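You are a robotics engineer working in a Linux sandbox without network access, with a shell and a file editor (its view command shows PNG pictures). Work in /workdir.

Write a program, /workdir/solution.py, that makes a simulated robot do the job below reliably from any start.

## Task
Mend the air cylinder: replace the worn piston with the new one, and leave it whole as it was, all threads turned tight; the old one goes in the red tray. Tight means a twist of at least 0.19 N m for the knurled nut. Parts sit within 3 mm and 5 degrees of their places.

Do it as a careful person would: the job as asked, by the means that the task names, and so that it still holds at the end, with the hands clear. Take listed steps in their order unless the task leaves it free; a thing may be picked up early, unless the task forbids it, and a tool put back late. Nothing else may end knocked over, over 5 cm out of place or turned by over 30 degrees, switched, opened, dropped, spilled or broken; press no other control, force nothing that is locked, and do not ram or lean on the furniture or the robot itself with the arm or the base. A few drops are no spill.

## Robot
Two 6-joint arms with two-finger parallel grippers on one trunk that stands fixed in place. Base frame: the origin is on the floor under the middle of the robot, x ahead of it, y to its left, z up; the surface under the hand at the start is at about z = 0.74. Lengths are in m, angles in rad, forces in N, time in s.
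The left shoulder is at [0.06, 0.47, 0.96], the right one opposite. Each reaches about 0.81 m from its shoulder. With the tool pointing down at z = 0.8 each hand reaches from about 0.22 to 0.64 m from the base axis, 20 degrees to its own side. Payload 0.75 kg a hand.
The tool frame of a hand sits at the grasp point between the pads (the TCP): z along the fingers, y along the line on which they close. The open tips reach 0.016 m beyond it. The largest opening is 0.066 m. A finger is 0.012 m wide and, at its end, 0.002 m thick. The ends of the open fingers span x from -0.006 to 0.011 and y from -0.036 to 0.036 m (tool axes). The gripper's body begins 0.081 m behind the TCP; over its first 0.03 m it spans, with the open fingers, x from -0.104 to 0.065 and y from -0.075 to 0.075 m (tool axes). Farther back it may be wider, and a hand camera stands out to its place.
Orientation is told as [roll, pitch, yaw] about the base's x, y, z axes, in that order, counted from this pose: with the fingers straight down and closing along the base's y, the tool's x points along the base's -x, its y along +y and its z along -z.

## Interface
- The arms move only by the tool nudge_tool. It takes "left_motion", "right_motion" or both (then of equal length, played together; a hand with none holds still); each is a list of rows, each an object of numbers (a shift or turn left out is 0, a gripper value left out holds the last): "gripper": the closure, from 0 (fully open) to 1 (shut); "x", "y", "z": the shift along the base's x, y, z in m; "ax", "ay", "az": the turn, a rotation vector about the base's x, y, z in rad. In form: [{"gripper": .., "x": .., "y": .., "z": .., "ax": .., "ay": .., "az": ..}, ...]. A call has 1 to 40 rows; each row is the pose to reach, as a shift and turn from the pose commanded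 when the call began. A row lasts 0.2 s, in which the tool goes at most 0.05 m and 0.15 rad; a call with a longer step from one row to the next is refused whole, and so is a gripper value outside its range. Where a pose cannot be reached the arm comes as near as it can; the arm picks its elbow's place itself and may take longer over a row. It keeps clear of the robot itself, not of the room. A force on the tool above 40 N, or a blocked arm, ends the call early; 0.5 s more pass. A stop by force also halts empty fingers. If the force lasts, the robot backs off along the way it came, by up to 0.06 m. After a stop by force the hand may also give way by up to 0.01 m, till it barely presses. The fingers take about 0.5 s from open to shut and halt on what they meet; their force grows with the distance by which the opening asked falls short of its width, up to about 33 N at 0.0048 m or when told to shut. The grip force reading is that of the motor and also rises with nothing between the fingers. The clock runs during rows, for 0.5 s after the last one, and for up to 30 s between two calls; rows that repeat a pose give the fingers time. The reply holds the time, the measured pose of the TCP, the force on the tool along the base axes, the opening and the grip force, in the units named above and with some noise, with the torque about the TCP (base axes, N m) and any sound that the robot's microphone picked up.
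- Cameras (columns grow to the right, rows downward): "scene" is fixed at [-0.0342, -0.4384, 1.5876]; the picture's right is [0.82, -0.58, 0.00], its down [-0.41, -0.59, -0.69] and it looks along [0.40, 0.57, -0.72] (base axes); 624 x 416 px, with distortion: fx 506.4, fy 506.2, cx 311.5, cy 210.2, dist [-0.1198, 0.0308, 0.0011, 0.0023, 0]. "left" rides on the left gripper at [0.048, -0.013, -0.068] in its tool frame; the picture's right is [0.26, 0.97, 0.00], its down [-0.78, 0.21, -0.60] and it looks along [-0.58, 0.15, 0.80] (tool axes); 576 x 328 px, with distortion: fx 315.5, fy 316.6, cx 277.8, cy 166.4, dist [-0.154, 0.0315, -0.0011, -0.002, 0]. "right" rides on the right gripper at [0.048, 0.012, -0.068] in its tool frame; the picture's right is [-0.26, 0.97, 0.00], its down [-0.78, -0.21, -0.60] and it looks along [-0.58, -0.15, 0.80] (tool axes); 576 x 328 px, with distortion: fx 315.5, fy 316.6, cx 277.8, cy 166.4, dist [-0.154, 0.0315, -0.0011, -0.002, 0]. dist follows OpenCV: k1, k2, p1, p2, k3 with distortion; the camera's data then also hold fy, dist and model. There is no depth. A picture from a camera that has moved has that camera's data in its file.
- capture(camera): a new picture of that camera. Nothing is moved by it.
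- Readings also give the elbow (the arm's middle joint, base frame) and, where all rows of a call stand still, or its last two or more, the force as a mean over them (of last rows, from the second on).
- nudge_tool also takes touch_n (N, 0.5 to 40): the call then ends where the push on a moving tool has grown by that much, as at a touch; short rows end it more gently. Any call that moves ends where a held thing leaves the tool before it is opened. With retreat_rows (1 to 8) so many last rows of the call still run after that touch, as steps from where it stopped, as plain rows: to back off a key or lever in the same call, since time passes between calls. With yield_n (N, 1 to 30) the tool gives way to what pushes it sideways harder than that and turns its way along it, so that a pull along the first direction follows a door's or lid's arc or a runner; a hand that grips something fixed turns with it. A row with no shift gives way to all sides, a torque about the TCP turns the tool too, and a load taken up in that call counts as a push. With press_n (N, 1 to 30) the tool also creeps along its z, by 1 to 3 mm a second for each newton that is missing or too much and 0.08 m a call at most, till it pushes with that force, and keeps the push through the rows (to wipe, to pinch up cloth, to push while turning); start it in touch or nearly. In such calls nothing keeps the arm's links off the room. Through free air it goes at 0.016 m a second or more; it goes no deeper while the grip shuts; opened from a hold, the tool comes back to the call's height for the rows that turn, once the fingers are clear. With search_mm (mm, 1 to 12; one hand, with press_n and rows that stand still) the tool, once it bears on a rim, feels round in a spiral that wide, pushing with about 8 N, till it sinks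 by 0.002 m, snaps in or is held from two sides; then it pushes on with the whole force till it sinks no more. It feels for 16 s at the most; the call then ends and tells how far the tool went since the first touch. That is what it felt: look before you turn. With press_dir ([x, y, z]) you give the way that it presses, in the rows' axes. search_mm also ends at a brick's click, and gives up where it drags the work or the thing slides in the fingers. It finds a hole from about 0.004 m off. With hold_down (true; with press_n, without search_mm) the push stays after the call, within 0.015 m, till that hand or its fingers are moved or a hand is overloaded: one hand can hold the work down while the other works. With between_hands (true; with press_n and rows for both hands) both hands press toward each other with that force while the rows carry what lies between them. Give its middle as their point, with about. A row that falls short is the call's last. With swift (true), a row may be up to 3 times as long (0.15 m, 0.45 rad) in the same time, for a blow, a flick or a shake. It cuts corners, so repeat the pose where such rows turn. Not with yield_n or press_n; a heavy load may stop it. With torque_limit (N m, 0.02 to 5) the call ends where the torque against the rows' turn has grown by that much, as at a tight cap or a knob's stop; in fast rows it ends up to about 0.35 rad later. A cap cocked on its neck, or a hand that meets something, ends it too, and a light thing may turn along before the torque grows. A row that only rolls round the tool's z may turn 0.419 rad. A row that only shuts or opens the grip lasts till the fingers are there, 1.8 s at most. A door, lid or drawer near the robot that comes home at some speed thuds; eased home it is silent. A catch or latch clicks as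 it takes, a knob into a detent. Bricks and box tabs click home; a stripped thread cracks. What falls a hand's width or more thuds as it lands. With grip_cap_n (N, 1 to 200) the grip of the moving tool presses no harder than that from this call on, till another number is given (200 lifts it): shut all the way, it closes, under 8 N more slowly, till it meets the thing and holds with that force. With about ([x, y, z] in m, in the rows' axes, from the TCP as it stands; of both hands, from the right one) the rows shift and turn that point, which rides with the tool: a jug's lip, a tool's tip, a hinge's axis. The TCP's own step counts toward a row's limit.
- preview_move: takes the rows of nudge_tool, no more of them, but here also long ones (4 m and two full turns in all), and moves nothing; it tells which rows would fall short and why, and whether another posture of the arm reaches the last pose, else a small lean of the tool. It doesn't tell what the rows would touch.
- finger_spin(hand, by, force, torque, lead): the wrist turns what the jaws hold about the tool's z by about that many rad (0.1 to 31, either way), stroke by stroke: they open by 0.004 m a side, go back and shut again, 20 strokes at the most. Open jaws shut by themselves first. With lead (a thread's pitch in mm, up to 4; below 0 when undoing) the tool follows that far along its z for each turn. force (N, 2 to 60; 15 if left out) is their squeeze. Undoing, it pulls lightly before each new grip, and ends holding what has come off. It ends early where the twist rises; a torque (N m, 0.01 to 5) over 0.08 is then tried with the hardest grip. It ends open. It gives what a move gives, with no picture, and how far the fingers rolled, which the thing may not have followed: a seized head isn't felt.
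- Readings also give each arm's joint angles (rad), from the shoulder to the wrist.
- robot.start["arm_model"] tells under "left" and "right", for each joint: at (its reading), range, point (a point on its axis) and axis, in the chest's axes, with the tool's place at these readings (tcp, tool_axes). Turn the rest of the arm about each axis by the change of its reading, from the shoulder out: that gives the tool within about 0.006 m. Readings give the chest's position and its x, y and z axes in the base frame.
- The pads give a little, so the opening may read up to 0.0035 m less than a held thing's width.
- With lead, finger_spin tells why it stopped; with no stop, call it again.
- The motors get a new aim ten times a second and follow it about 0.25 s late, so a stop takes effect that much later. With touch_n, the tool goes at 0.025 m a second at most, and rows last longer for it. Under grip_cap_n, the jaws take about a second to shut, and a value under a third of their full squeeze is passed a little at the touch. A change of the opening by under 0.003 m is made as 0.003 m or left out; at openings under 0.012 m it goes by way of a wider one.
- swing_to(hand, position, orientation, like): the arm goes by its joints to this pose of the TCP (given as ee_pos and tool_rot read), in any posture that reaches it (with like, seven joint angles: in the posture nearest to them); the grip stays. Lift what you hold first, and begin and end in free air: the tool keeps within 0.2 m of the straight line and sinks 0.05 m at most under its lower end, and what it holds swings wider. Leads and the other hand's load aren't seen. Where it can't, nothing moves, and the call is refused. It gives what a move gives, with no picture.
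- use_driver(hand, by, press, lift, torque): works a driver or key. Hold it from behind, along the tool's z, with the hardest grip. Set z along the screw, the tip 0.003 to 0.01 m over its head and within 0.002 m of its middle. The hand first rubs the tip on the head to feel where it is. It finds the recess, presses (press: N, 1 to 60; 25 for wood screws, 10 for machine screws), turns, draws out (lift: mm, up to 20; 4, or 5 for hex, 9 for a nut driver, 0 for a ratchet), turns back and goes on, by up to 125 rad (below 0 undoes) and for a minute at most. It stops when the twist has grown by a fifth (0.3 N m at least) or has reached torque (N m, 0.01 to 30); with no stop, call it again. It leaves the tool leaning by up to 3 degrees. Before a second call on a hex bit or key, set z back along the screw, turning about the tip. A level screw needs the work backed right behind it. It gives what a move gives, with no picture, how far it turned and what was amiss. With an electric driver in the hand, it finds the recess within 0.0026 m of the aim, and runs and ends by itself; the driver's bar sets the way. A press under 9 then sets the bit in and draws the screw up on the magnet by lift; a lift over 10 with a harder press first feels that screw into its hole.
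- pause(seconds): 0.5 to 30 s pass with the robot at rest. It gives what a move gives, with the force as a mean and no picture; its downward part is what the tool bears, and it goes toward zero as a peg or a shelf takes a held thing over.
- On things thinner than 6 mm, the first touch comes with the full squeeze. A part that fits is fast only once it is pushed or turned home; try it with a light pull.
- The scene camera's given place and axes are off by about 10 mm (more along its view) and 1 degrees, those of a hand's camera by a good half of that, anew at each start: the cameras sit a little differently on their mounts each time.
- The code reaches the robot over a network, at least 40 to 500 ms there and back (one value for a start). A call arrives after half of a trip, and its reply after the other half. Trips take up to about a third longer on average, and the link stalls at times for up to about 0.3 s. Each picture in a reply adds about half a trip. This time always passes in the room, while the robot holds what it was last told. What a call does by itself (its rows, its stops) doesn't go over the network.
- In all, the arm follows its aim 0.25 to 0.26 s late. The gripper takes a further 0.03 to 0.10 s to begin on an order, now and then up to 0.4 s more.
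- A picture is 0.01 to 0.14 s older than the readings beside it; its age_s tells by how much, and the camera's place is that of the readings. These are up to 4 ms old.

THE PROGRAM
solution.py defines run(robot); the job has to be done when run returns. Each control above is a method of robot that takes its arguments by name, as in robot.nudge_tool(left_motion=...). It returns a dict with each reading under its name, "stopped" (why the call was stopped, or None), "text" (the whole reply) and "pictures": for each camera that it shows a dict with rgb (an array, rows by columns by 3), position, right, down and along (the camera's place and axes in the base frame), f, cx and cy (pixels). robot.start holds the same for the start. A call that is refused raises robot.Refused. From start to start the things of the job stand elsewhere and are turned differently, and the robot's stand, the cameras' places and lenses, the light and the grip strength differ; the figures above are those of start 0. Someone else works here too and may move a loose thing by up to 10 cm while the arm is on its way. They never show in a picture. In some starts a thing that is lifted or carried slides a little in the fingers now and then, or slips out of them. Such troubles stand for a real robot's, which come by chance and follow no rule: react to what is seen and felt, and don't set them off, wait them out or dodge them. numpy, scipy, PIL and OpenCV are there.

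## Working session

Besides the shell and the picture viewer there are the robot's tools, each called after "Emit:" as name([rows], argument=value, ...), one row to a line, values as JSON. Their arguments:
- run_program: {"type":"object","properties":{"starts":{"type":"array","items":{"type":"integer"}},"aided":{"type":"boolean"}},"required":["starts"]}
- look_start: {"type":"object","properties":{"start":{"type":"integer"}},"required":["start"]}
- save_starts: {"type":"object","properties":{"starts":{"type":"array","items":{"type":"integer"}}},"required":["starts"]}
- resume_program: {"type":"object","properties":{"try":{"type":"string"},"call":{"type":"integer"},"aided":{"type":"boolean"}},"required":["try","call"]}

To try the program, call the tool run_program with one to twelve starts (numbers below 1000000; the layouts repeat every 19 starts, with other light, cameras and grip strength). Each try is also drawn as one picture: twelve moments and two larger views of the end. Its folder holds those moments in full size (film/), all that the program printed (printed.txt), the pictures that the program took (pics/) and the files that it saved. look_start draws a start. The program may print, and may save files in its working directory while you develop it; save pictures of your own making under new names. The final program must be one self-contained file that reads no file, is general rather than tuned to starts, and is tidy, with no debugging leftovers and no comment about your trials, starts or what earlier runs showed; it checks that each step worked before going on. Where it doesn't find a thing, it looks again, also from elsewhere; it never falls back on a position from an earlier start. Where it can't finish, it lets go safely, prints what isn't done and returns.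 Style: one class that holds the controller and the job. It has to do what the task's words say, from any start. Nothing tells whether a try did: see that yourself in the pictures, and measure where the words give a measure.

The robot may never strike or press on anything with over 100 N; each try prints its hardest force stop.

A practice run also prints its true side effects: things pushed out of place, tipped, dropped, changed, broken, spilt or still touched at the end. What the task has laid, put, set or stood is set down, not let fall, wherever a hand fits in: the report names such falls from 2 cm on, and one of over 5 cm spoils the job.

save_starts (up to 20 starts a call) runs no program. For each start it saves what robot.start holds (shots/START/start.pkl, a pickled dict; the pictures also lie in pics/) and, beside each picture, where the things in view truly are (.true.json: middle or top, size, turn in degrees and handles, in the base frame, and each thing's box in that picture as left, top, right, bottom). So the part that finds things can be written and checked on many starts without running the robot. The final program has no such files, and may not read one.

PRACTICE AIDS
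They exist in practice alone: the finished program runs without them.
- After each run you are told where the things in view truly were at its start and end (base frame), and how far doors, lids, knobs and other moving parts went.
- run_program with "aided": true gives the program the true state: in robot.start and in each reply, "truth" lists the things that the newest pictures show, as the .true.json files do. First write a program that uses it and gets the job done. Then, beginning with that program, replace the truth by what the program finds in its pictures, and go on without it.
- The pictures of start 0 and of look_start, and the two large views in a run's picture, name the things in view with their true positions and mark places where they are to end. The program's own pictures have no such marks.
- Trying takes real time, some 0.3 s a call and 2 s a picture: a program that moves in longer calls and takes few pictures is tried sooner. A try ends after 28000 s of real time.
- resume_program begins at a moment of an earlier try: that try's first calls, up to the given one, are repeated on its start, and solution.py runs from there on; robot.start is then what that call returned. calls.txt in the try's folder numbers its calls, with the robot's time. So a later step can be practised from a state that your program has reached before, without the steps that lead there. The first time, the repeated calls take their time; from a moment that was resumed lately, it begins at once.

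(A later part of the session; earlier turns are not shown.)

```bash
cd /workdir && cat src/b_vision.py src/c_parts.py
```

```text
# ---------------------------------------------------------------------------------- shapes

def prism(corners, low, high, edges=True):
    """An upright convex solid; its corners run anticlockwise."""
    corners = np.asarray(corners, float)
    sides = np.roll(corners, -1, 0) - corners
    out = sides[:, ::-1] * [1, -1] / np.linalg.norm(sides, axis=1)[:, None]
    shape = Record(planes=np.r_[np.c_[out, np.zeros(len(out))], [UP, -UP]],
                   reach=np.r_[(out * corners).sum(1), high, -low], round=None, edges=[])
    if edges:
        for a, side in zip(corners, sides):
            shape.edges += [segment(np.r_[a, z], np.r_[a + side, z]) for z in (low, high)]
    return shape


def plate(half_x, half_y, chamfer, low, high):
    x, y, c = half_x, half_y, chamfer
    return prism([[x, c - y], [x, y - c], [x - c, y], [c - x, y],
                  [-x, y - c], [-x, c - y], [c - x, -y], [x - c, -y]], low, high)


def segment(a, b, dark=0, step=0.003):
    """Points along an edge: place, direction and whether it is darker on its left."""
    count = max(1, int(norm(b - a) / step))
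    points = a + (np.arange(count)[:, None] + 0.5) / count * (b - a)
    return np.c_[points, np.tile(np.r_[(b - a) / norm(b - a), dark], (count, 1))]


def circle(centre, radius, z, dark=0):
    angles = np.linspace(0, 2 * np.pi, max(14, int(2 * np.pi * radius / 0.0027)), endpoint=False)
    cos, sin, one = np.cos(angles), np.sin(angles), np.ones(len(angles))
    return np.c_[centre[0] + radius * cos, centre[1] + radius * sin, z * one, -sin, cos, 0 * one, dark * one]


def ring(centre, radius, z, dark=0):
    """A round edge that hides nothing."""
    return Record(planes=None, round=None, edges=[circle(centre, radius, z, dark)])


def rod(centre, radius, low, high, dark=0, ends=(True, True)):
    """An upright round solid."""
    centre, angles = np.asarray(centre, float)[:2], np.arange(20) * np.pi / 10
    shape = prism(centre + radius * np.c_[np.cos(angles), np.sin(angles)], low, high, False)
    shape.round = Record(centre=centre, radius=radius, low=low, high=high, dark=dark, ends=ends)
    return shape


def round_edges(solid, eye):
    """The rims of a round solid and its two side lines as seen from the eye."""
    edges, view = [], eye[:2] - solid.centre
    if solid.ends[0]:
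        edges.append(circle(solid.centre, solid.radius, solid.low, solid.dark))
    if solid.ends[1]:
        rim = circle(solid.centre, solid.radius, solid.high, solid.dark)
        rim[(rim[:, :2] - solid.centre) @ view > solid.radius ** 2, 6] = 0
        edges.append(rim)
    if norm(view) > solid.radius:
        for side in (1, -1):
            angle = bearing(view) + side * np.arccos(solid.radius / norm(view))
            foot = solid.centre + solid.radius * heading(angle)[:2]
            ends = [np.r_[foot, solid.low], np.r_[foot, solid.high]][::side]
            edges.append(segment(*ends, dark=solid.dark))
    return edges


def hidden(points, eye, shapes):
    covered = np.zeros(len(points), bool)
    for shape in shapes:
        if shape.planes is not None:
            slope = (points - eye) @ shape.planes.T
            slope[np.abs(slope) < 1e-12] = 1e-12
            hit = (shape.reach - 0.0002 - shape.planes @ eye) / slope
            enter = np.where(slope < 0, hit, 0).max(1)
            covered |= np.where(slope > 0, hit, 1).min(1).clip(max=1) > enter.clip(min=0)
    return covered


def finger_edges(opening):
    """The straight edges of both fingertips in the tool frame."""
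    lines = [((0.0087, 0.0030, 0.0135), (0.0132, 0.0128, -0.0090), 0.0018),
             ((-0.0001, 0.0, 0.0161), (0.0066, 0.0, 0.0160), 0.0011),
             ((-0.0196, 0.0049, -0.0339), (-0.0022, 0.0001, 0.0148), 0.0026)]
    edges = []
    for side in (1, -1):
        for a, b, step in lines:
            ends = [(np.array(p) + [0, opening / 2, 0]) * [1, side, 1] for p in (a, b)]
            edges.append(segment(*ends[::-side], dark=1, step=step))
    return np.concatenate(edges)


# ---------------------------------------------------------------------------------- pictures

def make_view(picture):
    rgb = np.asarray(picture["rgb"], np.float32)
    axes = np.array([picture["right"], picture["down"], picture["along"]], float).T
    lens = np.array([[picture["f"], 0, picture["cx"]], [0, picture.get("fy", picture["f"]), picture["cy"]], [0, 0, 1]])
    return Record(image=cv2.GaussianBlur(rgb, (0, 0), 0.7), lens=lens,
                  dist=np.array(picture.get("dist", np.zeros(5)), float),
                  pose=frame(picture["position"], Rotation.from_matrix(axes).as_matrix()),
                  free=np.ones(rgb.shape[:2], np.uint8), size=np.array(rgb.shape[1::-1]), covers=[], maps=None)


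def project(view, points):
    """Pixels of points given in the camera's frame."""
    depth = np.maximum(points[..., 2], 1e-3)
    x, y = points[..., 0] / depth, points[..., 1] / depth
    r2 = np.minimum(x * x + y * y, 2.5)
    k1, k2, p1, p2, k3 = view.dist
    gain = 1 + r2 * (k1 + r2 * (k2 + r2 * k3))
    bent = np.stack([x * gain + 2 * p1 * x * y + p2 * (r2 + 2 * x * x),
                     y * gain + p1 * (r2 + 2 * y * y) + 2 * p2 * x * y], -1)
    return bent * np.diag(view.lens)[:2] + view.lens[:2, 2]


def rays(view, pixels):
    """Unit directions of pixels in the camera's frame."""
    flat = cv2.undistortPointsIter(np.asarray(pixels, float).reshape(-1, 1, 2), view.lens, view.dist,
                                   None, None, (3, 30, 1e-9)).reshape(-1, 2)
    lines = np.c_[flat, np.ones(len(flat))]
    return lines / np.linalg.norm(lines, axis=1)[:, None]


def sample(image, pixels, border=cv2.BORDER_REPLICATE):
    pixels = pixels.astype(np.float32)
    return cv2.remap(image, pixels[..., 0], pixels[..., 1], cv2.INTER_LINEAR, borderMode=border)


def add_fingers(view, mount, opening):
    """Note what the fingers hide: as solids, and as the pixels that they cover."""
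    solids = []
    for side in (1, -1):
        corners = (FINGER + [0, opening / 2, 0]) * [1, side, 1]
        planes = ConvexHull(corners).equations
        solids.append(Record(planes=planes[:, :3], reach=0.0012 * (side * planes[:, 1] > -0.9) - planes[:, 3]))
        pixels = project(view, apply(inverse(mount), corners))
        cv2.fillPoly(view.free, [cv2.convexHull(np.clip(pixels, -3000, 3000).round().astype(np.int32))], 0)
    view.free = cv2.erode(view.free, np.ones((7, 7), np.uint8))
    view.covers = [(solids, inverse(mount))]


def in_view(view, pixels):
    return ((pixels > 3) & (pixels < view.size - 4)).all(-1)


def edge_pixels(view, pose, edges):
    """Pixels and normals of edge points; pose leads from the thing's frame to the camera's."""
    pixels = project(view, apply(pose, edges[:, :3]))
    along = project(view, apply(pose, edges[:, :3] + 1e-4 * edges[:, 3:6])) - pixels
    return pixels, along[:, ::-1] * [-1, 1] / (np.linalg.norm(along, axis=1)[:, None] + 1e-9)


def visible_edges(view, shapes, pose, others=()):
    """The edge points of a thing that neither it nor the others, as (shapes, pose), hide."""
    eye = inverse(pose)[:3, 3]
    edges = np.concatenate([edge for shape in shapes
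                            for edge in (round_edges(shape.round, eye) if shape.round else shape.edges)])
    edges = edges[in_view(view, project(view, apply(pose, edges[:, :3])))]
    edges = edges[~hidden(edges[:, :3], eye, shapes)]
    for other, other_pose in [*others, *view.covers]:
        back = inverse(other_pose)
        edges = edges[~hidden(apply(back @ pose, edges[:, :3]), back[:3, 3], other)]
    return edges


def nearest_edges(view, pixels, normals, dark, window):
    """For each pixel, the distance along its normal to the picture's edge and that edge's strength."""
    steps = np.arange(-window - 1, window + 1.01, 0.5)
    line = pixels[:, None] + steps[None, :, None] * normals[:, None]
    aside = (normals[:, ::-1] * [1, -1])[:, None]
    profile = sum(sample(view.image, line + k * aside) for k in (-1, 0, 1)) / 3
    change, steps = profile[:, 2:] - profile[:, :-2], steps[1:-1]
    slope = np.where(dark[:, None] * change.sum(2) < 0, 0.0, np.sqrt((change ** 2).mean(2)))
    inner = slope[:, 1:-1]
    merit = ((inner >= slope[:, 2:]) & (inner > slope[:, :-2])) * np.sqrt(inner) * np.exp(-(steps[1:-1] / window) ** 2)
    row, best = np.arange(len(pixels)), merit.argmax(1) + 1
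    a, b, c = slope[row, best - 1], slope[row, best], slope[row, best + 1]
    distance = steps[best] + np.clip(0.25 * (a - c) / np.minimum(a - 2 * b + c, -1e-6), -0.5, 0.5)
    return distance, np.where(merit.max(1) > 0, b, 0.0)


def no_fit(pose):
    return Record(pose=pose, score=0.0, count=0, information=np.zeros((6, 6)))


def fit_edges(view, edges_at, pose, spread, windows=(5, 3, 2, 2), prior=None):
    """Refine a pose (thing to camera) so that the thing's edges meet the picture's.

    spread is the covariance, or the six deviations, of the prior pose in the thing's own frame.
    """
    spread = np.asarray(spread, float)
    belief = np.linalg.inv(spread) if spread.ndim == 2 else np.diag(spread ** -2.0)
    prior = pose if prior is None else prior
    result = no_fit(pose)
    for window in windows:
        edges = edges_at(result.pose)
        if len(edges) < 12:
            return no_fit(pose)
        pixels, normals = edge_pixels(view, result.pose, edges)
        distance, strength = nearest_edges(view, pixels, normals, edges[:, 6], window)
        moved = [project(view, apply(result.pose @ offset(1e-5 * unit), edges[:, :3])) for unit in np.eye(6)]
        jacobian = np.stack([((m - pixels) * normals).sum(1) / 1e-5 for m in moved], 1)
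        so_far, step = offset_of(inverse(prior) @ result.pose), np.zeros(6)
        for _ in range(5):
            miss = distance - jacobian @ step
            weight = (strength > 2) * strength / (strength + 8) / (1 + (4 * miss / window) ** 2) * (2 / window) ** 2
            information = jacobian.T @ (jacobian * weight[:, None])
            step = np.linalg.solve(information + belief, jacobian.T @ (weight * distance) - belief @ so_far)
        met = (np.abs(distance - jacobian @ step) < 1) & (strength > 2.5)
        result = Record(pose=result.pose @ offset(step), score=float(met.mean()), count=int(met.sum()),
                        information=information)
    return result


def edge_maps(image, blur):
    """For 16 directions, how clearly each pixel lies on an edge across it: any edge, and one that brightens."""
    smooth = cv2.GaussianBlur(image, (0, 0), blur)
    gx, gy = (cv2.Sobel(smooth, -1, *order) * blur / 8 for order in ((1, 0), (0, 1)))
    xx, xy, yy = (gx * gx).mean(2), (gx * gy).mean(2), (gy * gy).mean(2)
    power, light_x, light_y = xx + yy + 1e-6, gx.sum(2), gy.sum(2)
    clear = np.sqrt(power) / (np.sqrt(power) + 5)
    maps = []
    for angle in np.arange(16) * np.pi / 8:
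        c, s = float(np.cos(angle)), float(np.sin(angle))
        across = ((c * c * xx + 2 * c * s * xy + s * s * yy) / power) ** 3 * clear
        maps.append((across, across * (c * light_x + s * light_y > 0)))
    return np.array(maps, np.float32)


def direction_index(normals):
    return np.round(np.arctan2(normals[:, 1], normals[:, 0]) / (np.pi / 8)).astype(int) % 16


def peaks(score, count, radius):
    """The best places (column, row) in a score map, kept apart by the radius."""
    score, found = score.copy(), []
    for _ in range(count):
        row, column = np.unravel_index(score.argmax(), score.shape)
        found.append((float(score[row, column]), np.array([column, row])))
        cv2.circle(score, (int(column), int(row)), int(radius), -1e3, -1)
    return found


def slide_edges(view, edges_at, poses, reach, count=3, up=None):
    """Slide each pose across the picture by up to reach pixels; the best results, best first.

    With up, the poses glide in the planes across that direction; without, they swing round the camera.
    """
    if view.maps is None:
        view.maps = edge_maps(view.image, 1.5) - 0.15
        view.maps[:, :, view.free == 0] = 0
    maps, found = np.pad(view.maps, ((0, 0), (0, 0), (reach, reach), (reach, reach))), []
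    for pose in poses:
        edges = edges_at(pose)
        if len(edges) < 12:
            continue
        pixels, normals = edge_pixels(view, pose, edges)
        total = sum(maps[k, int(dark), y:y + 2 * reach + 1:2, x:x + 2 * reach + 1:2]
                    for (x, y), k, dark in zip(pixels.round().astype(int), direction_index(normals), edges[:, 6]))
        for score, spot in peaks(total / np.sqrt(len(edges)), count, 4):
            a, b = rays(view, [pixels.mean(0), pixels.mean(0) + 2 * spot - reach])
            if up is None:
                found.append((score, frame(axes=turn(np.cross(a, b))) @ pose))
            elif max(a @ up, b @ up) < -0.15:
                depth = apply(pose, edges[:, :3].mean(0)) @ up
                found.append((score, shifted(pose, depth * (b / (b @ up) - a / (a @ up)))))
    return [pose for _, pose in sorted(found, key=lambda item: -item[0])[:count]]


def merit(fit):
    return fit.score * np.sqrt(fit.count)


def fit_standing(view, shapes, poses, reach, spread, others=(), taken=()):
    """The best fit of a thing near these world poses but clear of the taken points; place is its world pose."""
    back = inverse(view.pose)
    covers = [(other, back @ pose) for other, pose in others]

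    def edges_at(pose):
        return visible_edges(view, shapes, pose, covers)

    guesses = [back @ pose for pose in poses]
    if reach:
        guesses = slide_edges(view, edges_at, guesses, reach, 4 + 3 * len(taken), back[:3, 2])
        guesses = [guess for guess in guesses
                   if all(norm(((view.pose @ guess)[:3, 3] - point)[:2]) > 0.018 for point in taken)][:4]
    fit = max([no_fit(back)] + [fit_edges(view, edges_at, guess, spread) for guess in guesses], key=merit)
    fit.place = view.pose @ fit.pose
    return fit


def scan_places(view, height, middle, radius):
    """Points at this height within the radius of the middle, spread evenly over the picture."""
    pixels = np.stack(np.meshgrid(*(np.arange(20, size, 40) for size in view.size)), -1).reshape(-1, 2)
    lines, eye = rays(view, pixels) @ view.pose[:3, :3].T, view.pose[:3, 3]
    lines = lines[lines[:, 2] < -0.2]
    points = eye + lines * (height - eye[2]) / lines[:, 2:]
    return points[np.linalg.norm(points[:, :2] - middle[:2], axis=1) < radius]


def top_view(view, height):
    """The picture's colours on the level grid at this height; black where it does not show the grid."""
    points = apply(inverse(view.pose), GRID + height * UP)
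    pixels = project(view, points)
    colours = sample(view.image * view.free[..., None], pixels, cv2.BORDER_CONSTANT)
    return colours * (points[..., 2] > 0.6 * np.linalg.norm(points, axis=-1))[..., None]


def is_red(colours):
    return (colours[..., 0] > 1.9 * colours[..., 1:].max(-1)) & (colours[..., 0] > 50)


def is_bench(colours, middle):
    """Which cells have the colour that prevails on the bench round the middle."""
    tint = np.log(colours[..., :2] + 4) - np.log(colours[..., 1:] + 4)
    light = colours.mean(-1)
    warm = (tint.min(-1) > 0.05) & (light > 45) & ~is_red(colours)
    near = warm & (np.linalg.norm(GRID[..., :2] - middle[:2], axis=-1) < 0.3)
    if near.sum() < 200:
        return np.zeros(light.shape, bool)
    alike = np.abs(tint - np.median(tint[near], 0)).max(-1) < 0.16
    return cv2.medianBlur((warm & alike & (light > 0.55 * np.median(light[near]))).astype(np.uint8), 5) > 0


def fit_tray(views, middle, before=None):
    """The tray's pose from where the views show red or bench, or None if they leave it in doubt."""
    evidence = np.zeros(GRID.shape[:2], np.float32)
    for view in views:
        foot, rim = top_view(view, TABLE + TRAY_FLOOR), top_view(view, TABLE + TRAY_SIZE[2])
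        evidence += 1.0 * (is_red(foot) & is_red(rim)) - (is_bench(foot, middle) | is_bench(rim, middle))
    cells = np.stack(np.meshgrid(*[np.arange(-22, 23) * CELL] * 2, 0.0, indexing="ij"), -1)[:, :, 0]
    yaws = np.arange(0, np.pi, np.pi / 30)
    masks = [(np.abs(cells @ turn(yaw * UP))[..., :2] < TRAY_SIZE[:2] / 2 - 0.004).all(-1) for yaw in yaws]
    scores = np.array([cv2.filter2D(evidence.clip(-1, 1), -1, np.float32(mask / mask.sum()), borderType=cv2.BORDER_CONSTANT)
                       for mask in masks])
    score = scores.max(0)
    places = GRID[score > score.max() - 0.03]
    if score.max() < 0.15:
        return None
    if before is not None and np.linalg.norm(places[:, :2] - before[:2, 3], axis=1).min() < 0.01:
        return before
    if score.max() < 0.45 or np.ptp(places, axis=0).max() > 0.03:
        return None
    return frame(places.mean(0) + TABLE * UP, turn(yaws[scores.max((1, 2)).argmax()] * UP))


# ---------------------------------------------------------------------------------- the parts
# The cylinder's and the head's frames lie in the head's top face, a nut's and a piston's in its foot.

HEAD_TOP = 0.098                              # above the bench
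STUDS = [np.array([x, y, 0.0]) for x, y in ((-0.038, -0.038), (0.038, 0.038), (-0.038, 0.038), (0.038, -0.038))]
STUD_TOP = 0.014
THREAD = 0.0075                               # a nut's travel from the start of the thread to its seat
LEAD = 0.00125 / (2 * np.pi)                  # its travel for each radian
MOUTH_TOP = -0.016
BORE_FLOOR = -0.068
ROD_TOP = 0.057
TRAY_SIZE = np.array([0.15, 0.14, 0.03])
TRAY_FLOOR = 0.004

BODY = [prism([[0.056, -0.072], [0.056, 0.072], [-0.056, 0.072], [-0.056, -0.072]], -HEAD_TOP, -0.088),
        plate(0.05, 0.05, 0.008, -0.088, BORE_FLOOR), rod((0, 0), 0.045, BORE_FLOOR, MOUTH_TOP),
        *(rod(stud, 0.0036, BORE_FLOOR, 0.0, ends=(False, False)) for stud in STUDS)]
BODY_POSTS = [(0.091, -0.088), (0.068, 0.025), (0.01, ROD_TOP)]
MOUTH = [ring((0, 0), 0.0422, MOUTH_TOP)]
COVER = [plate(0.05, 0.05, 0.0085, -0.016, 0.0), rod((0, 0), 0.018, 0.0, 0.0168)]


def nut_shapes(centre):
    return [rod(centre, 0.01225, 0.006, 0.017, dark=1), ring(centre, 0.0043, 0.017)]


# foot, contact: heights of the underside and of the grip; depth: of that grip beyond the TCP;
# width, span: the opening when held and when approached; posts: (radius, top) of the room it takes;
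# swing: the step in which its pivoting in the fingers is searched; sway: lean kept in hand to right it;
# draw: the lift that frees it from the cylinder; stops: heights above its seat where it may stay;
# ledge: the height on the cylinder where it lands if it falls beside its seat; yaws: turns to search.
NUT = dict(shapes=nut_shapes((0, 0)), foot=0.0, contact=0.0115, depth=0.0095, width=0.0238, span=0.034, weight=0.0,
           posts=[(0.0125, 0.017)], swing=0.15, sway=0.0, draw=0.025, stops=(0, 0.0025, 0.005, THREAD, 0.011),
           ledge=0.0, yaws=(0,))
HEAD = dict(shapes=COVER + [ring((0, 0), 0.0084, 0.0172)] + [ring(stud, 0.0046, 0.0) for stud in STUDS],
            foot=-0.016, contact=0.011, depth=0.011, width=0.0357, span=0.052, weight=5.0,
            posts=[(0.066, 0.0), (0.018, 0.018)], swing=0.07, sway=0.1, draw=0.09, stops=(0, 0.01, 0.02, 0.03),
            ledge=0.03, yaws=(0, -0.15, 0.15, -0.3, 0.3, -0.45, 0.45, -0.6, 0.6, -0.75, 0.75))
PISTON = dict(shapes=[rod((0, 0), 0.0395, 0.0015, 0.02), rod((0, 0), 0.008, 0.02, 0.1235)],
              foot=0.0, contact=0.098, depth=0.006, width=0.0155, span=0.044, weight=4.5,
              posts=[(0.04, 0.02), (0.008, 0.125)], swing=0.05, sway=0.06, draw=0.1, stops=(0, 0.017, 0.034, 0.05),
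              ledge=MOUTH_TOP, yaws=(0,))
```

```bash
cd /workdir && cat src/d_ctrl.py
```

```text
class CylinderRepair:
    """Controls both arms and does the job."""

    def __init__(self, robot):
        self.robot = robot
        self.reading = robot.start
        self.arms = {hand: self.make_arm(hand) for hand in HANDS}
        self.nuts = [self.make_part("nut", NUT, stud) for stud in STUDS]
        self.head = self.make_part("head", HEAD, (0, 0, 0))
        self.worn = self.make_part("worn piston", PISTON, (0, 0, BORE_FLOOR))
        self.new = self.make_part("new piston", PISTON, (0, 0, BORE_FLOOR))
        self.parts = self.nuts + [self.head, self.worn, self.new]
        self.cylinder = self.tray = self.head_place = None
        self.bench = np.zeros(GRID.shape[:2], bool)
        self.corrections = {camera: np.eye(4) for camera in HANDS + ("scene",)}

    @staticmethod
    def make_part(name, kind, seat):
        return Record(name=name, seat=frame(seat), pose=None, seated=kind is not PISTON, **kind)

    # ------------------------------------------------------------------------------ arm state

    def make_arm(self, hand):
        model, chest = self.robot.start["arm_model"][hand], np.array(self.robot.start["chest position"])
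        axes = np.array(model["axis"])[JOINTS]
        arm = Record(axes=axes / np.linalg.norm(axes, axis=1)[:, None], points=np.array(model["point"])[JOINTS] + chest,
                     zero=np.array(model["at"])[JOINTS], limits=np.array(model["range"])[JOINTS].T,
                     tool=frame(model["tcp"] + chest, Rotation.from_matrix(np.array(model["tool_axes"]).T).as_matrix()),
                     errors=np.zeros(15), covariance=None, sightings=[], mount=None, belief=None,
                     sag=SAG.copy(), part=None, grip=None, load=0.0, parked=False)
        arm.angles = self.read_angles(arm, hand)
        arm.command = arm.angles + SAG
        return arm

    def read_pose(self, hand):
        axes = Rotation.from_euler("xyz", self.reading[hand + "_tool_rot"]).as_matrix() @ TOOL_DOWN
        return frame(self.reading[hand + "_ee_pos"], axes)

    def read_angles(self, arm, hand):
        """Joint angles refined by the tool's pose, which reads more finely."""
        angles, pose = np.array(self.reading[hand + "_joint angles"])[JOINTS], self.read_pose(hand)
        now, jacobian = forward(arm, angles)
        weighted = jacobian.T * np.array([1e-4] * 3 + [1e-3] * 3) ** -2.0
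        return angles + np.linalg.solve(weighted @ jacobian + np.eye(6) * 1e-3 ** -2, weighted @ pose_error(pose, now))

    def call(self, name, **arguments):
        try:
            reply = getattr(self.robot, name)(**arguments)
        except self.robot.Refused as refusal:
            raise RuntimeError("the robot refused a call: %s" % refusal) from refusal
        if "left_ee_pos" in reply:
            self.reading = reply
            for hand, arm in self.arms.items():
                arm.angles = self.read_angles(arm, hand)
                if arm.part:
                    arm.part.pose = self.true_pose(hand) @ arm.grip
        return reply

    def true_pose(self, hand, angles=None, errors=None):
        """Where the tool truly is: the readings, corrected by the joints' and the base's errors."""
        arm = self.arms[hand]
        errors = arm.errors if errors is None else errors
        return shifted(forward(arm, (arm.angles if angles is None else angles) + errors[:6])[0], errors[6:9])

    def solve(self, hand, goal, near=None):
        """The joint readings at which the tool truly has this pose; without near, with the wrist unwound."""
        arm = self.arms[hand]
        near = np.r_[arm.angles[:5], 0.0] if near is None else near
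        angles, error = backward(arm, shifted(goal, -arm.errors[6:9]), near + arm.errors[:6])
        if error > 1e-4:
            raise RuntimeError("a pose is out of the %s arm's reach" % hand)
        return angles - arm.errors[:6]

    def opening(self, hand):
        return self.reading[hand + "_opening"]

    def shoulder(self, hand):
        return self.arms[hand].points[1] + self.arms[hand].errors[6:9]

    def outward(self, hand, point):
        """The bearing of a point from the arm's shoulder."""
        return bearing(point - self.shoulder(hand))

    def stretch(self, hand, pose):
        return norm(apply(pose, (0, 0, -WRIST)) - self.shoulder(hand))

    def least_lean(self, hand, point):
        """How far the fingers must lean outward to reach a point; below zero where there is reach to spare."""
        away, leans = point - self.shoulder(hand), np.arange(-0.2, 1.2, 0.005)
        stretches = np.hypot(norm(away[:2]) - WRIST * np.sin(leans), away[2] + WRIST * np.cos(leans))
        return float(leans[stretches < STRETCH].min(initial=1.5))

    def reachable(self, hand, pose, about=None):
        """The pose, leant outward about a point as far as the arm's reach requires."""
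        about = pose[:3, 3] if about is None else about
        axis = np.cross(heading(self.outward(hand, about)), UP)
        for lean in np.arange(0, 1.2, 0.004):
            leant = turned_about(pose, about, lean * axis)
            if self.stretch(hand, leant) < STRETCH + 0.001:
                return leant
        raise RuntimeError("a place is out of the %s arm's reach" % hand)

    # ------------------------------------------------------------------------------ motion

    def send(self, hand, commands, opening=None, **options):
        """Play joint commands as rows of tool poses, after a row for a new opening; tells whether all ran."""
        arm = self.arms[hand]
        origin, rows, last = forward(arm, arm.command)[0], [], np.zeros(3)
        if opening is not None:
            rows.append({"gripper": float(np.clip(1 - opening / FULL_OPENING, 0, 1))})
        for command in commands:
            step = pose_error(forward(arm, command)[0], origin)
            other = step[3:] * (1 - 2 * np.pi / max(norm(step[3:]), 1e-9))
            last = step[3:] = min(step[3:].copy(), other, key=lambda vector: norm(vector - last))
            rows.append(dict(zip(("x", "y", "z", "ax", "ay", "az"), step.tolist())))
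        arm.parked = False
        stopped = self.call("nudge_tool", **{hand + "_motion": rows}, **options)["stopped"]
        if stopped:
            self.anchor(hand)
        elif commands:
            arm.command = commands[-1]
        if arm.part and not self.holds(hand, arm.part):
            name, arm.part, arm.load = arm.part.name, None, 0.0
            raise RuntimeError("the %s slipped out of the fingers" % name)
        return not stopped

    def holds(self, hand, part):
        return -0.003 < self.opening(hand) - part.width < 0.004

    def holding_command(self, hand, angles):
        """The command under which the arm rests at these angles with its load."""
        arm = self.arms[hand]
        return angles + arm.sag + forward(arm, angles)[1][2] * arm.load / STIFFNESS

    def anchor(self, hand):
        """Give the arm an absolute aim where it stands, so that its commanded pose is known exactly."""
        arm = self.arms[hand]
        arm.command = self.holding_command(hand, arm.angles)
        pose = forward(arm, arm.command)[0]
        with suppress(RuntimeError):
            self.call("swing_to", hand=hand, position=pose[:3, 3].tolist(), like=np.insert(arm.command, 2, 0.0).tolist(),
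                      orientation=Rotation.from_matrix(pose[:3, :3] @ TOOL_DOWN).as_euler("xyz").tolist())

    def follow(self, hand, poses, opening=None, learn=False):
        """Lead the tool through these true poses, one row each, pushing the shoulder through its friction."""
        arm = self.arms[hand]
        angles, commands = arm.angles, []
        lead = np.clip(arm.command - self.holding_command(hand, angles), -FRICTION, FRICTION)
        for pose in poses:
            following = self.solve(hand, pose, angles)
            lead = np.clip(lead + (following - angles) * FRICTION / 0.0015, -FRICTION, FRICTION)
            angles = following
            commands.append(self.holding_command(hand, angles) + lead)
        commands += [commands[-1], commands[-1], commands[-1] - 0.8 * lead]
        for first in range(0, len(commands), 39):
            if not self.send(hand, commands[first:first + 39], None if first else opening):
                raise RuntimeError("the %s hand met something" % hand)
        if learn and not arm.load:
            arm.sag += 0.1 * np.clip(angles - arm.angles, -0.01, 0.01)

    def move(self, hand, *goals, speed=0.12, **options):
        """Go straight from goal to goal, easing in and out."""
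        starts = (self.true_pose(hand),) + goals
        self.follow(hand, [pose for a, b in zip(starts, goals) for pose in eased(a, b, speed)], **options)

    def rise(self, hand, height, speed=0.08):
        self.move(hand, self.reachable(hand, raised(self.true_pose(hand), height)), speed=speed)

    def roll(self, hand, angle, step=0.4, rise=0.0, **options):
        """Turn the wrist's last joint to this angle, the rest of the arm only rising."""
        arm = self.arms[hand]
        goal = np.r_[backward(arm, raised(forward(arm, arm.command)[0], rise), arm.command)[0][:5], angle]
        count = int(abs(angle - arm.command[5]) / step) + 1
        return self.send(hand, list(np.linspace(arm.command, goal, count + 1)[1:]), **options)

    def set_opening(self, hand, opening):
        self.send(hand, [], opening)

    def travel(self, hand, goal, opening=None):
        """Go to a pose, passing above all that stands on the bench, once the other arm is out of the way."""
        for other in HANDS:
            if other != hand and self.cylinder is not None:
                self.park(other)
        self.cross(hand, goal, opening)

    def cross(self, hand, goal, opening=None):
        arm, start = self.arms[hand], self.true_pose(hand)
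        hang = arm.part.contact + arm.part.depth - arm.part.foot if arm.part else 0.018
        height = max([TABLE + HEAD_TOP + STUD_TOP] + [top for _, _, top in self.posts(arm.part)]) + 0.018 + hang
        winding, way = self.solve(hand, goal)[5], [goal]
        unwind = abs(winding - arm.angles[5]) > 1.2
        if apart(start, goal) > 0.03 or unwind:
            if start[2, 3] < height - 0.005:
                self.rise(hand, height - start[2, 3], 0.12)
            if goal[2, 3] < height - 0.005:
                way.insert(0, self.reachable(hand, raised(goal, height - goal[2, 3])))
            self.anchor(hand)
        if unwind:
            self.roll(hand, winding)
        self.move(hand, *way, speed=0.15, opening=opening, learn=True)

    def park(self, hand):
        """Take a hand to its own side, from where its camera overlooks the work."""
        arm = self.arms[hand]
        if not arm.parked:
            side = np.sign(self.shoulder(hand)[1])
            self.cross(hand, tool_pose(self.shoulder(hand) + (0.24, -0.03 * side, 0.1), -0.9 * side, 0.5), FULL_OPENING)
            arm.parked = True

    # ------------------------------------------------------------------------------ calibration

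    def calibrate_camera(self, hand):
        """Find the camera's place on the hand from the open fingers in its picture."""
        arm, view = self.arms[hand], make_view(self.call("capture", camera=hand)["pictures"][hand])
        nominal, fingers = inverse(view.pose) @ self.read_pose(hand), finger_edges(self.opening(hand))

        def edges_at(pose):
            return fingers[in_view(view, project(view, apply(pose, fingers[:, :3])))]

        guesses = slide_edges(view, edges_at, [raised(nominal, z) for z in np.arange(-0.024, 0.025, 0.003)], 60, 4)
        fit = max((fit_edges(view, edges_at, guess, [0.01] * 3 + [0.008] * 3, (10, 7, 5, 3, 2, 2), nominal)
                   for guess in guesses), key=lambda fit: fit.score)
        arm.mount = inverse(fit.pose)
        arm.belief = np.diag(np.array([0.05, 0.004, 0.004, 0.06, 0.06, 0.04, 0.02, 0.02, 0.005] + [0.01] * 6) ** -2.0)
        arm.belief[9:, 9:] += fit.information
        arm.covariance = np.linalg.inv(arm.belief)
        return fit.score > 0.75

    def camera_pose(self, hand, angles=None, errors=None):
        arm = self.arms[hand]
        errors = arm.errors if errors is None else errors
        return self.true_pose(hand, angles, errors) @ offset(errors[9:]) @ arm.mount

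    def mount(self, hand):
        return offset(self.arms[hand].errors[9:]) @ self.arms[hand].mount

    def look(self, camera):
        """A new picture; for a hand, with the camera's true pose and the fingers noted."""
        view = make_view(self.call("capture", camera=camera)["pictures"][camera])
        view.camera = camera
        if camera in HANDS:
            view.pose, view.angles = self.camera_pose(camera), self.arms[camera].angles
            add_fingers(view, self.mount(camera), self.opening(camera))
        return view

    def overview(self):
        """Pictures from the scene camera and from the parked hands."""
        views = [self.look(camera) for camera in ["scene"] + [hand for hand in HANDS if self.arms[hand].parked]]
        for view in views:
            view.pose = self.corrections[view.camera] @ view.pose
        return views

    def sensitivity(self, hand, angles):
        """How the cylinder seems displaced, in its own frame, for each of the arm's errors."""
        errors = self.arms[hand].errors
        base = inverse(self.cylinder) @ self.camera_pose(hand, angles)
        return np.stack([offset_of(base @ inverse(self.camera_pose(hand, angles, errors + 1e-5 * unit)) @ self.cylinder)
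                         for unit in np.eye(len(errors))], 1) / 1e-5

    def recalibrate(self, hand):
        """Fit the arm's errors to all its sightings of the cylinder."""
        arm = self.arms[hand]
        for _ in range(2 if len(arm.sightings) < 4 else 1):
            total, pull = arm.belief.copy(), -arm.belief @ arm.errors
            for seen in arm.sightings:
                miss = offset_of(inverse(self.cylinder) @ self.camera_pose(hand, seen.angles) @ seen.pose)
                if len(arm.sightings) < 5:
                    seen.jacobian = self.sensitivity(hand, seen.angles)
                total += seen.jacobian.T @ seen.weight @ seen.jacobian
                pull += seen.jacobian.T @ seen.weight @ miss
            arm.covariance = np.linalg.inv(total)
            arm.errors = arm.errors + arm.covariance @ pull

    def cylinder_shapes(self):
        shapes = BODY + (COVER if self.head.seated else MOUTH)
        for nut, stud in zip(self.nuts, STUDS):
            shapes += nut_shapes(stud) if nut.seated else [rod(stud, 0.004, 0.0, STUD_TOP - 0.0004, ends=(False, True))]
        return shapes

    def loose_shapes(self, but=None):
        return [(part.shapes, part.pose) for part in self.parts if part.pose is not None and not part.seated and part is not but]

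    def sight_cylinder(self, view, search=False):
        """Fit the cylinder in a hand's picture and improve that arm's calibration by it."""
        hand, arm, shapes = view.camera, self.arms[view.camera], self.cylinder_shapes()
        expected = inverse(view.pose) @ self.cylinder
        jacobian = self.sensitivity(hand, view.angles)
        noise = np.diag(np.array([0.0003] * 3 + [0.0012] * 3) ** 2)
        spread = 4 * jacobian @ arm.covariance @ jacobian.T + 25 * noise
        covers = [(other, inverse(view.pose) @ pose) for other, pose in self.loose_shapes()]

        def edges_at(pose):
            return visible_edges(view, shapes, pose, covers)

        guesses, windows = [expected], (5, 3, 2, 2)
        if search:
            trials = [shifted(expected @ frame(axes=turn(yaw * UP)), expected[:3, 3] * scale)
                      for yaw in (-0.07, 0, 0.07) for scale in (-0.06, 0, 0.06)]
            guesses, windows = slide_edges(view, edges_at, trials, 80), (10, 8, 6, 4, 3, 2, 2)
        fit = max([no_fit(expected)] + [fit_edges(view, edges_at, guess, spread, windows, expected) for guess in guesses], key=merit)
        if fit.score < 0.55 or fit.count < 60:
            return False
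        weight = fit.information @ np.linalg.inv(np.eye(6) + noise @ fit.information)
        arm.sightings.append(Record(angles=view.angles, pose=fit.pose, weight=weight, jacobian=jacobian))
        self.recalibrate(hand)
        view.pose = self.camera_pose(hand, view.angles)
        return True

    def view_pose(self, hand, point, distance, swing=0.0, lean=0.0):
        """A tool pose from which the camera sees the point clear of the fingers."""
        out = self.outward(hand, point)
        pose = turned_about(tool_pose(point, out + swing), point, lean * np.cross(heading(out), UP))
        pose = pose @ frame((0.2 * distance + 0.008, 0, -distance))
        return self.reachable(hand, raised(pose, 0.01), point) @ frame((0, 0, 0.01))

    def calibrate_arm(self, hand):
        """Look at the cylinder from several sides; tells whether it was there."""
        arm = self.arms[hand]
        for distance, swing, lean in ((0.14, 0, 0.1), (0.12, 0.9, 0), (0.13, 0, 0.3), (0.12, -0.9, 0), (0.17, 0.4, 0.2), (0.17, -0.4, 0)):
            if len(arm.sightings) < 4:
                self.travel(hand, self.view_pose(hand, self.cylinder[:3, 3], distance, swing, lean))
                view = self.look(hand)
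                if self.sight_cylinder(view, search=len(arm.sightings) < 3) and len(arm.sightings) > 2:
                    self.note_bench(view)
        return len(arm.sightings) > 2
```

```bash
cd /workdir && sed -n 1,260p src/e_job.py
```

```text
    # ------------------------------------------------------------------------------ finding things

    def note_bench(self, view):
        self.bench |= is_bench(top_view(view, TABLE), self.cylinder[:3, 3])

    def sweep(self, middle, radius):
        """Pictures of the bench round a point: from above it, from afar, then from all round."""
        for step in [np.zeros(3)] + [radius * heading(angle) for angle in np.arange(6) * np.pi / 3]:
            point = np.r_[np.clip((middle + step)[0], 0.28, 0.56), np.clip((middle + step)[1], -0.35, 0.35), TABLE]
            hand = min(HANDS, key=lambda hand: norm(point - self.shoulder(hand)))
            if any(arm.part for arm in self.arms.values()):
                break
            self.travel(hand, self.view_pose(hand, point, 0.28), FULL_OPENING)
            yield self.look(hand)
            if not step.any():
                yield from self.overview()

    def find_cylinder(self):
        """Find the cylinder in an overview, and confirm it from close by with both hands."""
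        middle = (self.shoulder("left") + self.shoulder("right")) / 2 + (0.36, 0, 0)
        for view in chain(self.overview(), self.sweep(middle, 0.17)):
            places = scan_places(view, TABLE + HEAD_TOP, middle, 0.35)
            for yaws in ((0,), np.arange(1, 12) * np.pi / 12):
                poses = [frame(place, turn(yaw * UP)) for place in places for yaw in yaws]
                fit = fit_standing(view, self.cylinder_shapes(), poses, 22, [0.01, 0.01, 0.015, 0.03, 0.03, 0.1])
                if fit.score > 0.6 and fit.count > 300:
                    self.cylinder = frame(np.r_[fit.place[:2, 3], TABLE + HEAD_TOP], turn(bearing(fit.place[:3, 0]) * UP))
                    for part in self.nuts + [self.head, self.worn]:
                        part.pose = self.cylinder @ part.seat
                    if all(self.calibrate_arm(hand) for hand in HANDS):
                        return
                    for arm in self.arms.values():
                        arm.sightings, arm.errors, arm.covariance = [], np.zeros(15), np.linalg.inv(arm.belief)
                    break
        raise RuntimeError("the cylinder is not to be found")

    def scan(self, view, part, taken=()):
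        """The pose of a part that stands on the bench somewhere in a view, or None."""
        middle, radius = (self.cylinder, 0.45) if part.pose is None else (part.pose, 0.25)
        poses = [frame(place - part.foot * UP, turn((bearing(middle[:3, 0]) + yaw) * UP))
                 for place in scan_places(view, TABLE, middle[:3, 3], radius) for yaw in part.yaws]
        fit = fit_standing(view, part.shapes, poses, 22, [0.01, 0.01, 0.003, 0.01, 0.01, 0.1],
                           self.covers(part), [*taken, *self.twins(part)])
        return fit.place if fit.score > 0.68 else None

    def covers(self, part):
        return [(self.cylinder_shapes(), self.cylinder)] + self.loose_shapes(part)

    def twins(self, part):
        return [other.pose[:3, 3] for other in self.parts if other.shapes is part.shapes and other is not part and other.pose is not None]

    def fit_near(self, view, part):
        """The pose of a part near its last known place, on the cylinder or on the bench, or None."""
        covers, heights, fits = self.covers(part), [TABLE - part.foot], []
        if apart(part.pose, self.cylinder) < 0.09:
            poses = [raised(self.cylinder @ part.seat, height) for height in part.stops]
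            fits.append(fit_standing(view, part.shapes, poses, 0, [0.0007, 0.0007, 0.003, 0.015, 0.015, 0.02], covers))
            fits[0].score += 0.08
            heights.append(self.cylinder[2, 3] + part.ledge)
        poses = [frame(np.r_[part.pose[:2, 3], height], turn((bearing(part.pose[:3, 0]) + yaw) * UP))
                 for height in heights for yaw in part.yaws[:3]]
        fits.append(fit_standing(view, part.shapes, poses, 40, [0.004, 0.004, 0.002, 0.01, 0.01, 0.1], covers, self.twins(part)))
        fit = max(fits, key=lambda fit: fit.score * (fit.count > 25))
        return fit.place if fit.score > 0.6 and fit.count > 25 else None

    def locate(self, part, target=None):
        """Bring a hand above a part and fix the part's pose; the hand, and the lean with which to grasp it."""
        part.seated, wrong = False, []
        views = self.sweep(part.pose[:3, 3], 0.12)
        for _ in range(12):
            hand, lean = self.choose_arm(part, target)
            grasp = self.grasp_pose(hand, part, lean)
            back = part.contact * (0.2 + np.sin(lean)) * heading(yaw_of(grasp))
            self.travel(hand, self.reachable(hand, shifted(grasp, 0.05 * UP - back)), part.span + 0.004)
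            view = self.look(hand)
            if apart(part.pose, self.cylinder) < 0.09:
                self.sight_cylinder(view)
            pose = self.fit_near(view, part)
            if pose is not None and norm(pose[:3, 3] - part.pose[:3, 3]) < 0.012:
                part.pose = pose
                return hand, lean
            if pose is None:
                wrong.append(part.pose[:3, 3])
                pose = next((pose for view in chain([view], views) if (pose := self.scan(view, part, wrong[1:])) is not None), None)
            if pose is None:
                break
            part.pose = pose
        raise RuntimeError("the %s is not to be found" % part.name)

    def find_tray(self, views):
        """Fix the tray's pose from these views, or from more if they leave it in doubt."""
        middle = (self.cylinder if self.tray is None else self.tray)[:3, 3]
        for more in chain([[]], ([view] for view in self.sweep(middle, 0.2))):
            views = views + more
            pose = fit_tray(views, middle, self.tray)
            if pose is not None:
                self.tray = pose
                return
        raise RuntimeError("the red tray is not to be found")

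    # ------------------------------------------------------------------------------ planning

    def posts(self, but=None):
        """The room that things take, as upright posts: (centre, radius, top)."""
        things = [(part.pose, part.posts) for part in self.parts if part is not but]
        things += [(self.cylinder, BODY_POSTS[:2]), (self.tray, [(norm(TRAY_SIZE[:2]) / 2, TRAY_SIZE[2])])]
        if but is not self.head:
            things.append((self.head_place, self.head.posts))
        return [(pose[:2, 3], radius, pose[2, 3] + top) for pose, posts in things if pose is not None for radius, top in posts]

    def clearance(self, pose, part):
        """The least gap between the hand, opened for this part, and the other things."""
        points = apply(pose, hand_points(part.span))
        return min(np.maximum(np.linalg.norm(points[:, :2] - centre, axis=1) - radius, points[:, 2] - top).min()
                   for centre, radius, top in self.posts(part))

    def height_on_seat(self, part, pose=None):
        """How far above its seat a part is, or infinity if it is not on that seat's axis."""
        seat, pose = self.cylinder @ part.seat, part.pose if pose is None else pose
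        height = pose[2, 3] - seat[2, 3]
        return height if apart(pose, seat) < 0.003 and height > -0.005 else np.inf

    def choose_arm(self, part, target):
        """The arm that takes a part to its target with the least lean, and that lean."""
        choices = []
        for hand, arm in self.arms.items():
            lean, penalty = 0.0, 1.0
            for pose in [part.pose] + [target] * (target is not None):
                if self.height_on_seat(part, pose) < np.inf:
                    pose, lift, sway = self.cylinder @ part.seat, part.draw, part.sway
                    away = heading(self.outward(hand, pose[:3, 3])) @ (pose[:3, 3] - self.cylinder[:3, 3])
                    penalty = 1 + 30 * max(away, 0)
                else:
                    lift, sway = 0.03, 0.0
                lean = max(lean, self.least_lean(hand, pose[:3, 3] + (part.contact + part.depth + lift) * UP) + sway)
            distance = norm(part.pose[:3, 3] - self.shoulder(hand))
            choices.append((lean * penalty + 0.1 * distance + 0.015 * arm.parked, hand, lean))
        return min(choices)[1:]

    def grasp_pose(self, hand, part, lean):
        """The tool's pose for gripping a part, turned so that the hand is clear of other things."""
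        contact, out = apply(part.pose, part.contact * UP), self.outward(hand, part.pose[:3, 3])
        if part is self.head:
            yaws = [self.outward(hand, self.cylinder[:3, 3]) + bearing(part.pose[:3, 0]) - bearing(self.cylinder[:3, 0])]
        else:
            yaws = [out] if self.height_on_seat(part) < np.inf else out + SWINGS
        poses = [self.reachable(hand, tool_pose(contact, yaw, lean) @ frame((0, 0, -part.depth)), contact) for yaw in yaws]
        return max(poses, key=lambda pose: min(self.clearance(pose, part), 0.012) - 1e-3 * tilt_of(pose) * (tilt_of(pose) > lean + 0.01))

    def carrying(self, hand, target, yaw=None):
        """The tool's pose that puts the held part at the target; a round part may be turned to suit the yaw."""
        arm = self.arms[hand]
        pose = target @ inverse(arm.grip)
        if arm.part is not self.head:
            yaw = self.outward(hand, target[:3, 3]) if yaw is None else yaw
            pose = turned_about(pose, target[:3, 3], (yaw - yaw_of(pose)) * UP)
        return self.reachable(hand, pose, apply(target, arm.part.foot * UP))

    def free_places(self, part):
        """Poses in which the part would stand on bare bench, clear of all else, the nearest to the cylinder first."""
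        radius = part.posts[0][0]
        room = cv2.distanceTransform(self.bench.astype(np.uint8), cv2.DIST_L2, 5) * CELL
        free = (room > max(0.9 * radius, 0.03)) & (GRID[..., 0] > 0.27 + radius / 2) & (GRID[..., 0] < self.cylinder[0, 3] + 0.08)
        for centre, size, _ in self.posts(part):
            free &= np.linalg.norm(GRID[..., :2] - centre, axis=-1) > size + max(radius + 0.012, 0.045)
        cells = GRID[::2, ::2][free[::2, ::2]] + (TABLE - part.foot) * UP
        order = np.linalg.norm(cells - self.cylinder[:3, 3], axis=1).argsort()
        return [frame(cell, self.cylinder[:3, :3]) for cell in cells[order]]

    # ------------------------------------------------------------------------------ handling

    def pick(self, hand, part, lean):
        """Grip a located part and lift it free."""
        arm, fitted = self.arms[hand], self.height_on_seat(part) < np.inf
        if fitted and part.name == "nut":
            self.unscrew(hand, part, lean)
        else:
            grasp = self.grasp_pose(hand, part, lean)
            self.move(hand, self.reachable(hand, raised(grasp, 0.03)), grasp, speed=0.06, opening=part.span, learn=True)
            self.set_opening(hand, 0.0)
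        if not self.holds(hand, part):
            raise RuntimeError("the fingers missed the %s" % part.name)
        grip = inverse(self.true_pose(hand)) @ part.pose
        arm.part, arm.load = part, part.weight
        arm.grip = shifted(grip, (0, -apply(grip, part.contact * UP)[1], 0))
        self.rise(hand, part.draw - self.height_on_seat(part) if fitted and part.weight else 0.03, 0.04)
        self.measure_grip(hand)

    def measure_grip(self, hand):
        """See how the held part now lies in the fingers; returns the picture."""
        arm, view = self.arms[hand], self.look(hand)
        part, back = arm.part, inverse(self.mount(hand))
        contact = apply(arm.grip, part.contact * UP)
        spread = spread_about(inverse(arm.grip) @ frame(contact), [0.003, 0.0008, 0.003, 0.02, part.swing, 0.02])

        def edges_at(pose):
            return visible_edges(view, part.shapes, pose)

        guesses = [back @ turned_about(arm.grip, contact, (0, step * part.swing, 0)) for step in (0, -1, 1, -2, 2, -3, 3)]
        fits = [fit_edges(view, edges_at, guess, spread, (6, 4, 3, 2, 2)) for guess in guesses]
        if max(fit.score for fit in fits) < 0.65:
            guesses = [shifted(guess, slide * back[:3, 2]) for guess in guesses for slide in (-0.004, 0, 0.004, 0.008)]
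            fits += [fit_edges(view, edges_at, guess, spread) for guess in slide_edges(view, edges_at, guesses, 24, 6)]
        fit = max(fits, key=merit)
        if fit.score > 0.45:
            arm.grip = inverse(back) @ fit.pose
            part.pose = self.true_pose(hand) @ arm.grip
        return view

    def release(self, hand):
        """Hand the part's weight over, open the fingers and draw them off."""
        arm = self.arms[hand]
        part, arm.load = arm.part, 0.0
        if part.weight:
            self.move(hand, self.true_pose(hand))
        arm.part = None
        self.set_opening(hand, part.span)
        self.rise(hand, 0.05)

    def set_down(self, hand, target, yaw=None):
        self.travel(hand, self.carrying(hand, raised(target, 0.035), yaw))
        self.measure_grip(hand)
        self.move(hand, self.carrying(hand, raised(target, -0.002), yaw), speed=0.03)
        self.release(hand)

    def put_aside(self, hand):
        """Stand the held part on the nearest free place that the hand gets to."""
        arm, best = self.arms[hand], (np.inf, None, None)
        for target in self.free_places(arm.part):
            distance = apart(target, self.cylinder)
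            if distance > min(best[0], 0.3):
                break
            for swing in SWINGS[:5]:
                yaw = self.outward(hand, target[:3, 3]) + swing
                with suppress(RuntimeError):
                    pose = self.carrying(hand, target, yaw)
                    tilt = tilt_of(pose @ arm.grip)
                    if tilt < 0.25 and self.clearance(pose, arm.part) > 0.012 and distance + tilt + 0.02 * abs(swing) < best[0]:
                        best = (distance + tilt + 0.02 * abs(swing), target, yaw)
        if best[1] is None:
            raise RuntimeError("there is no free place for the %s" % arm.part.name)
        self.set_down(hand, *best[1:])

    def recover(self):
        """After a mishap, draw the hands off and stand whatever they still hold on the bench."""
        for hand, arm in self.arms.items():
            if arm.part:
                with suppress(RuntimeError):
                    self.rise(hand, max(self.cylinder[2, 3] + arm.part.seat[2, 3] + arm.part.draw - arm.part.pose[2, 3], 0.01), 0.04)
                    self.measure_grip(hand)
                    self.put_aside(hand)
            if not arm.part and not arm.parked:
                with suppress(RuntimeError):
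                    self.anchor(hand)
                    self.set_opening(hand, max(self.opening(hand) + 0.008, STROKE_OPENING))
                    self.rise(hand, 0.05)

    def bring(self, part, target, arrived, place):
        """Take a part to where it belongs, as often as it takes for it to be seen there."""
```

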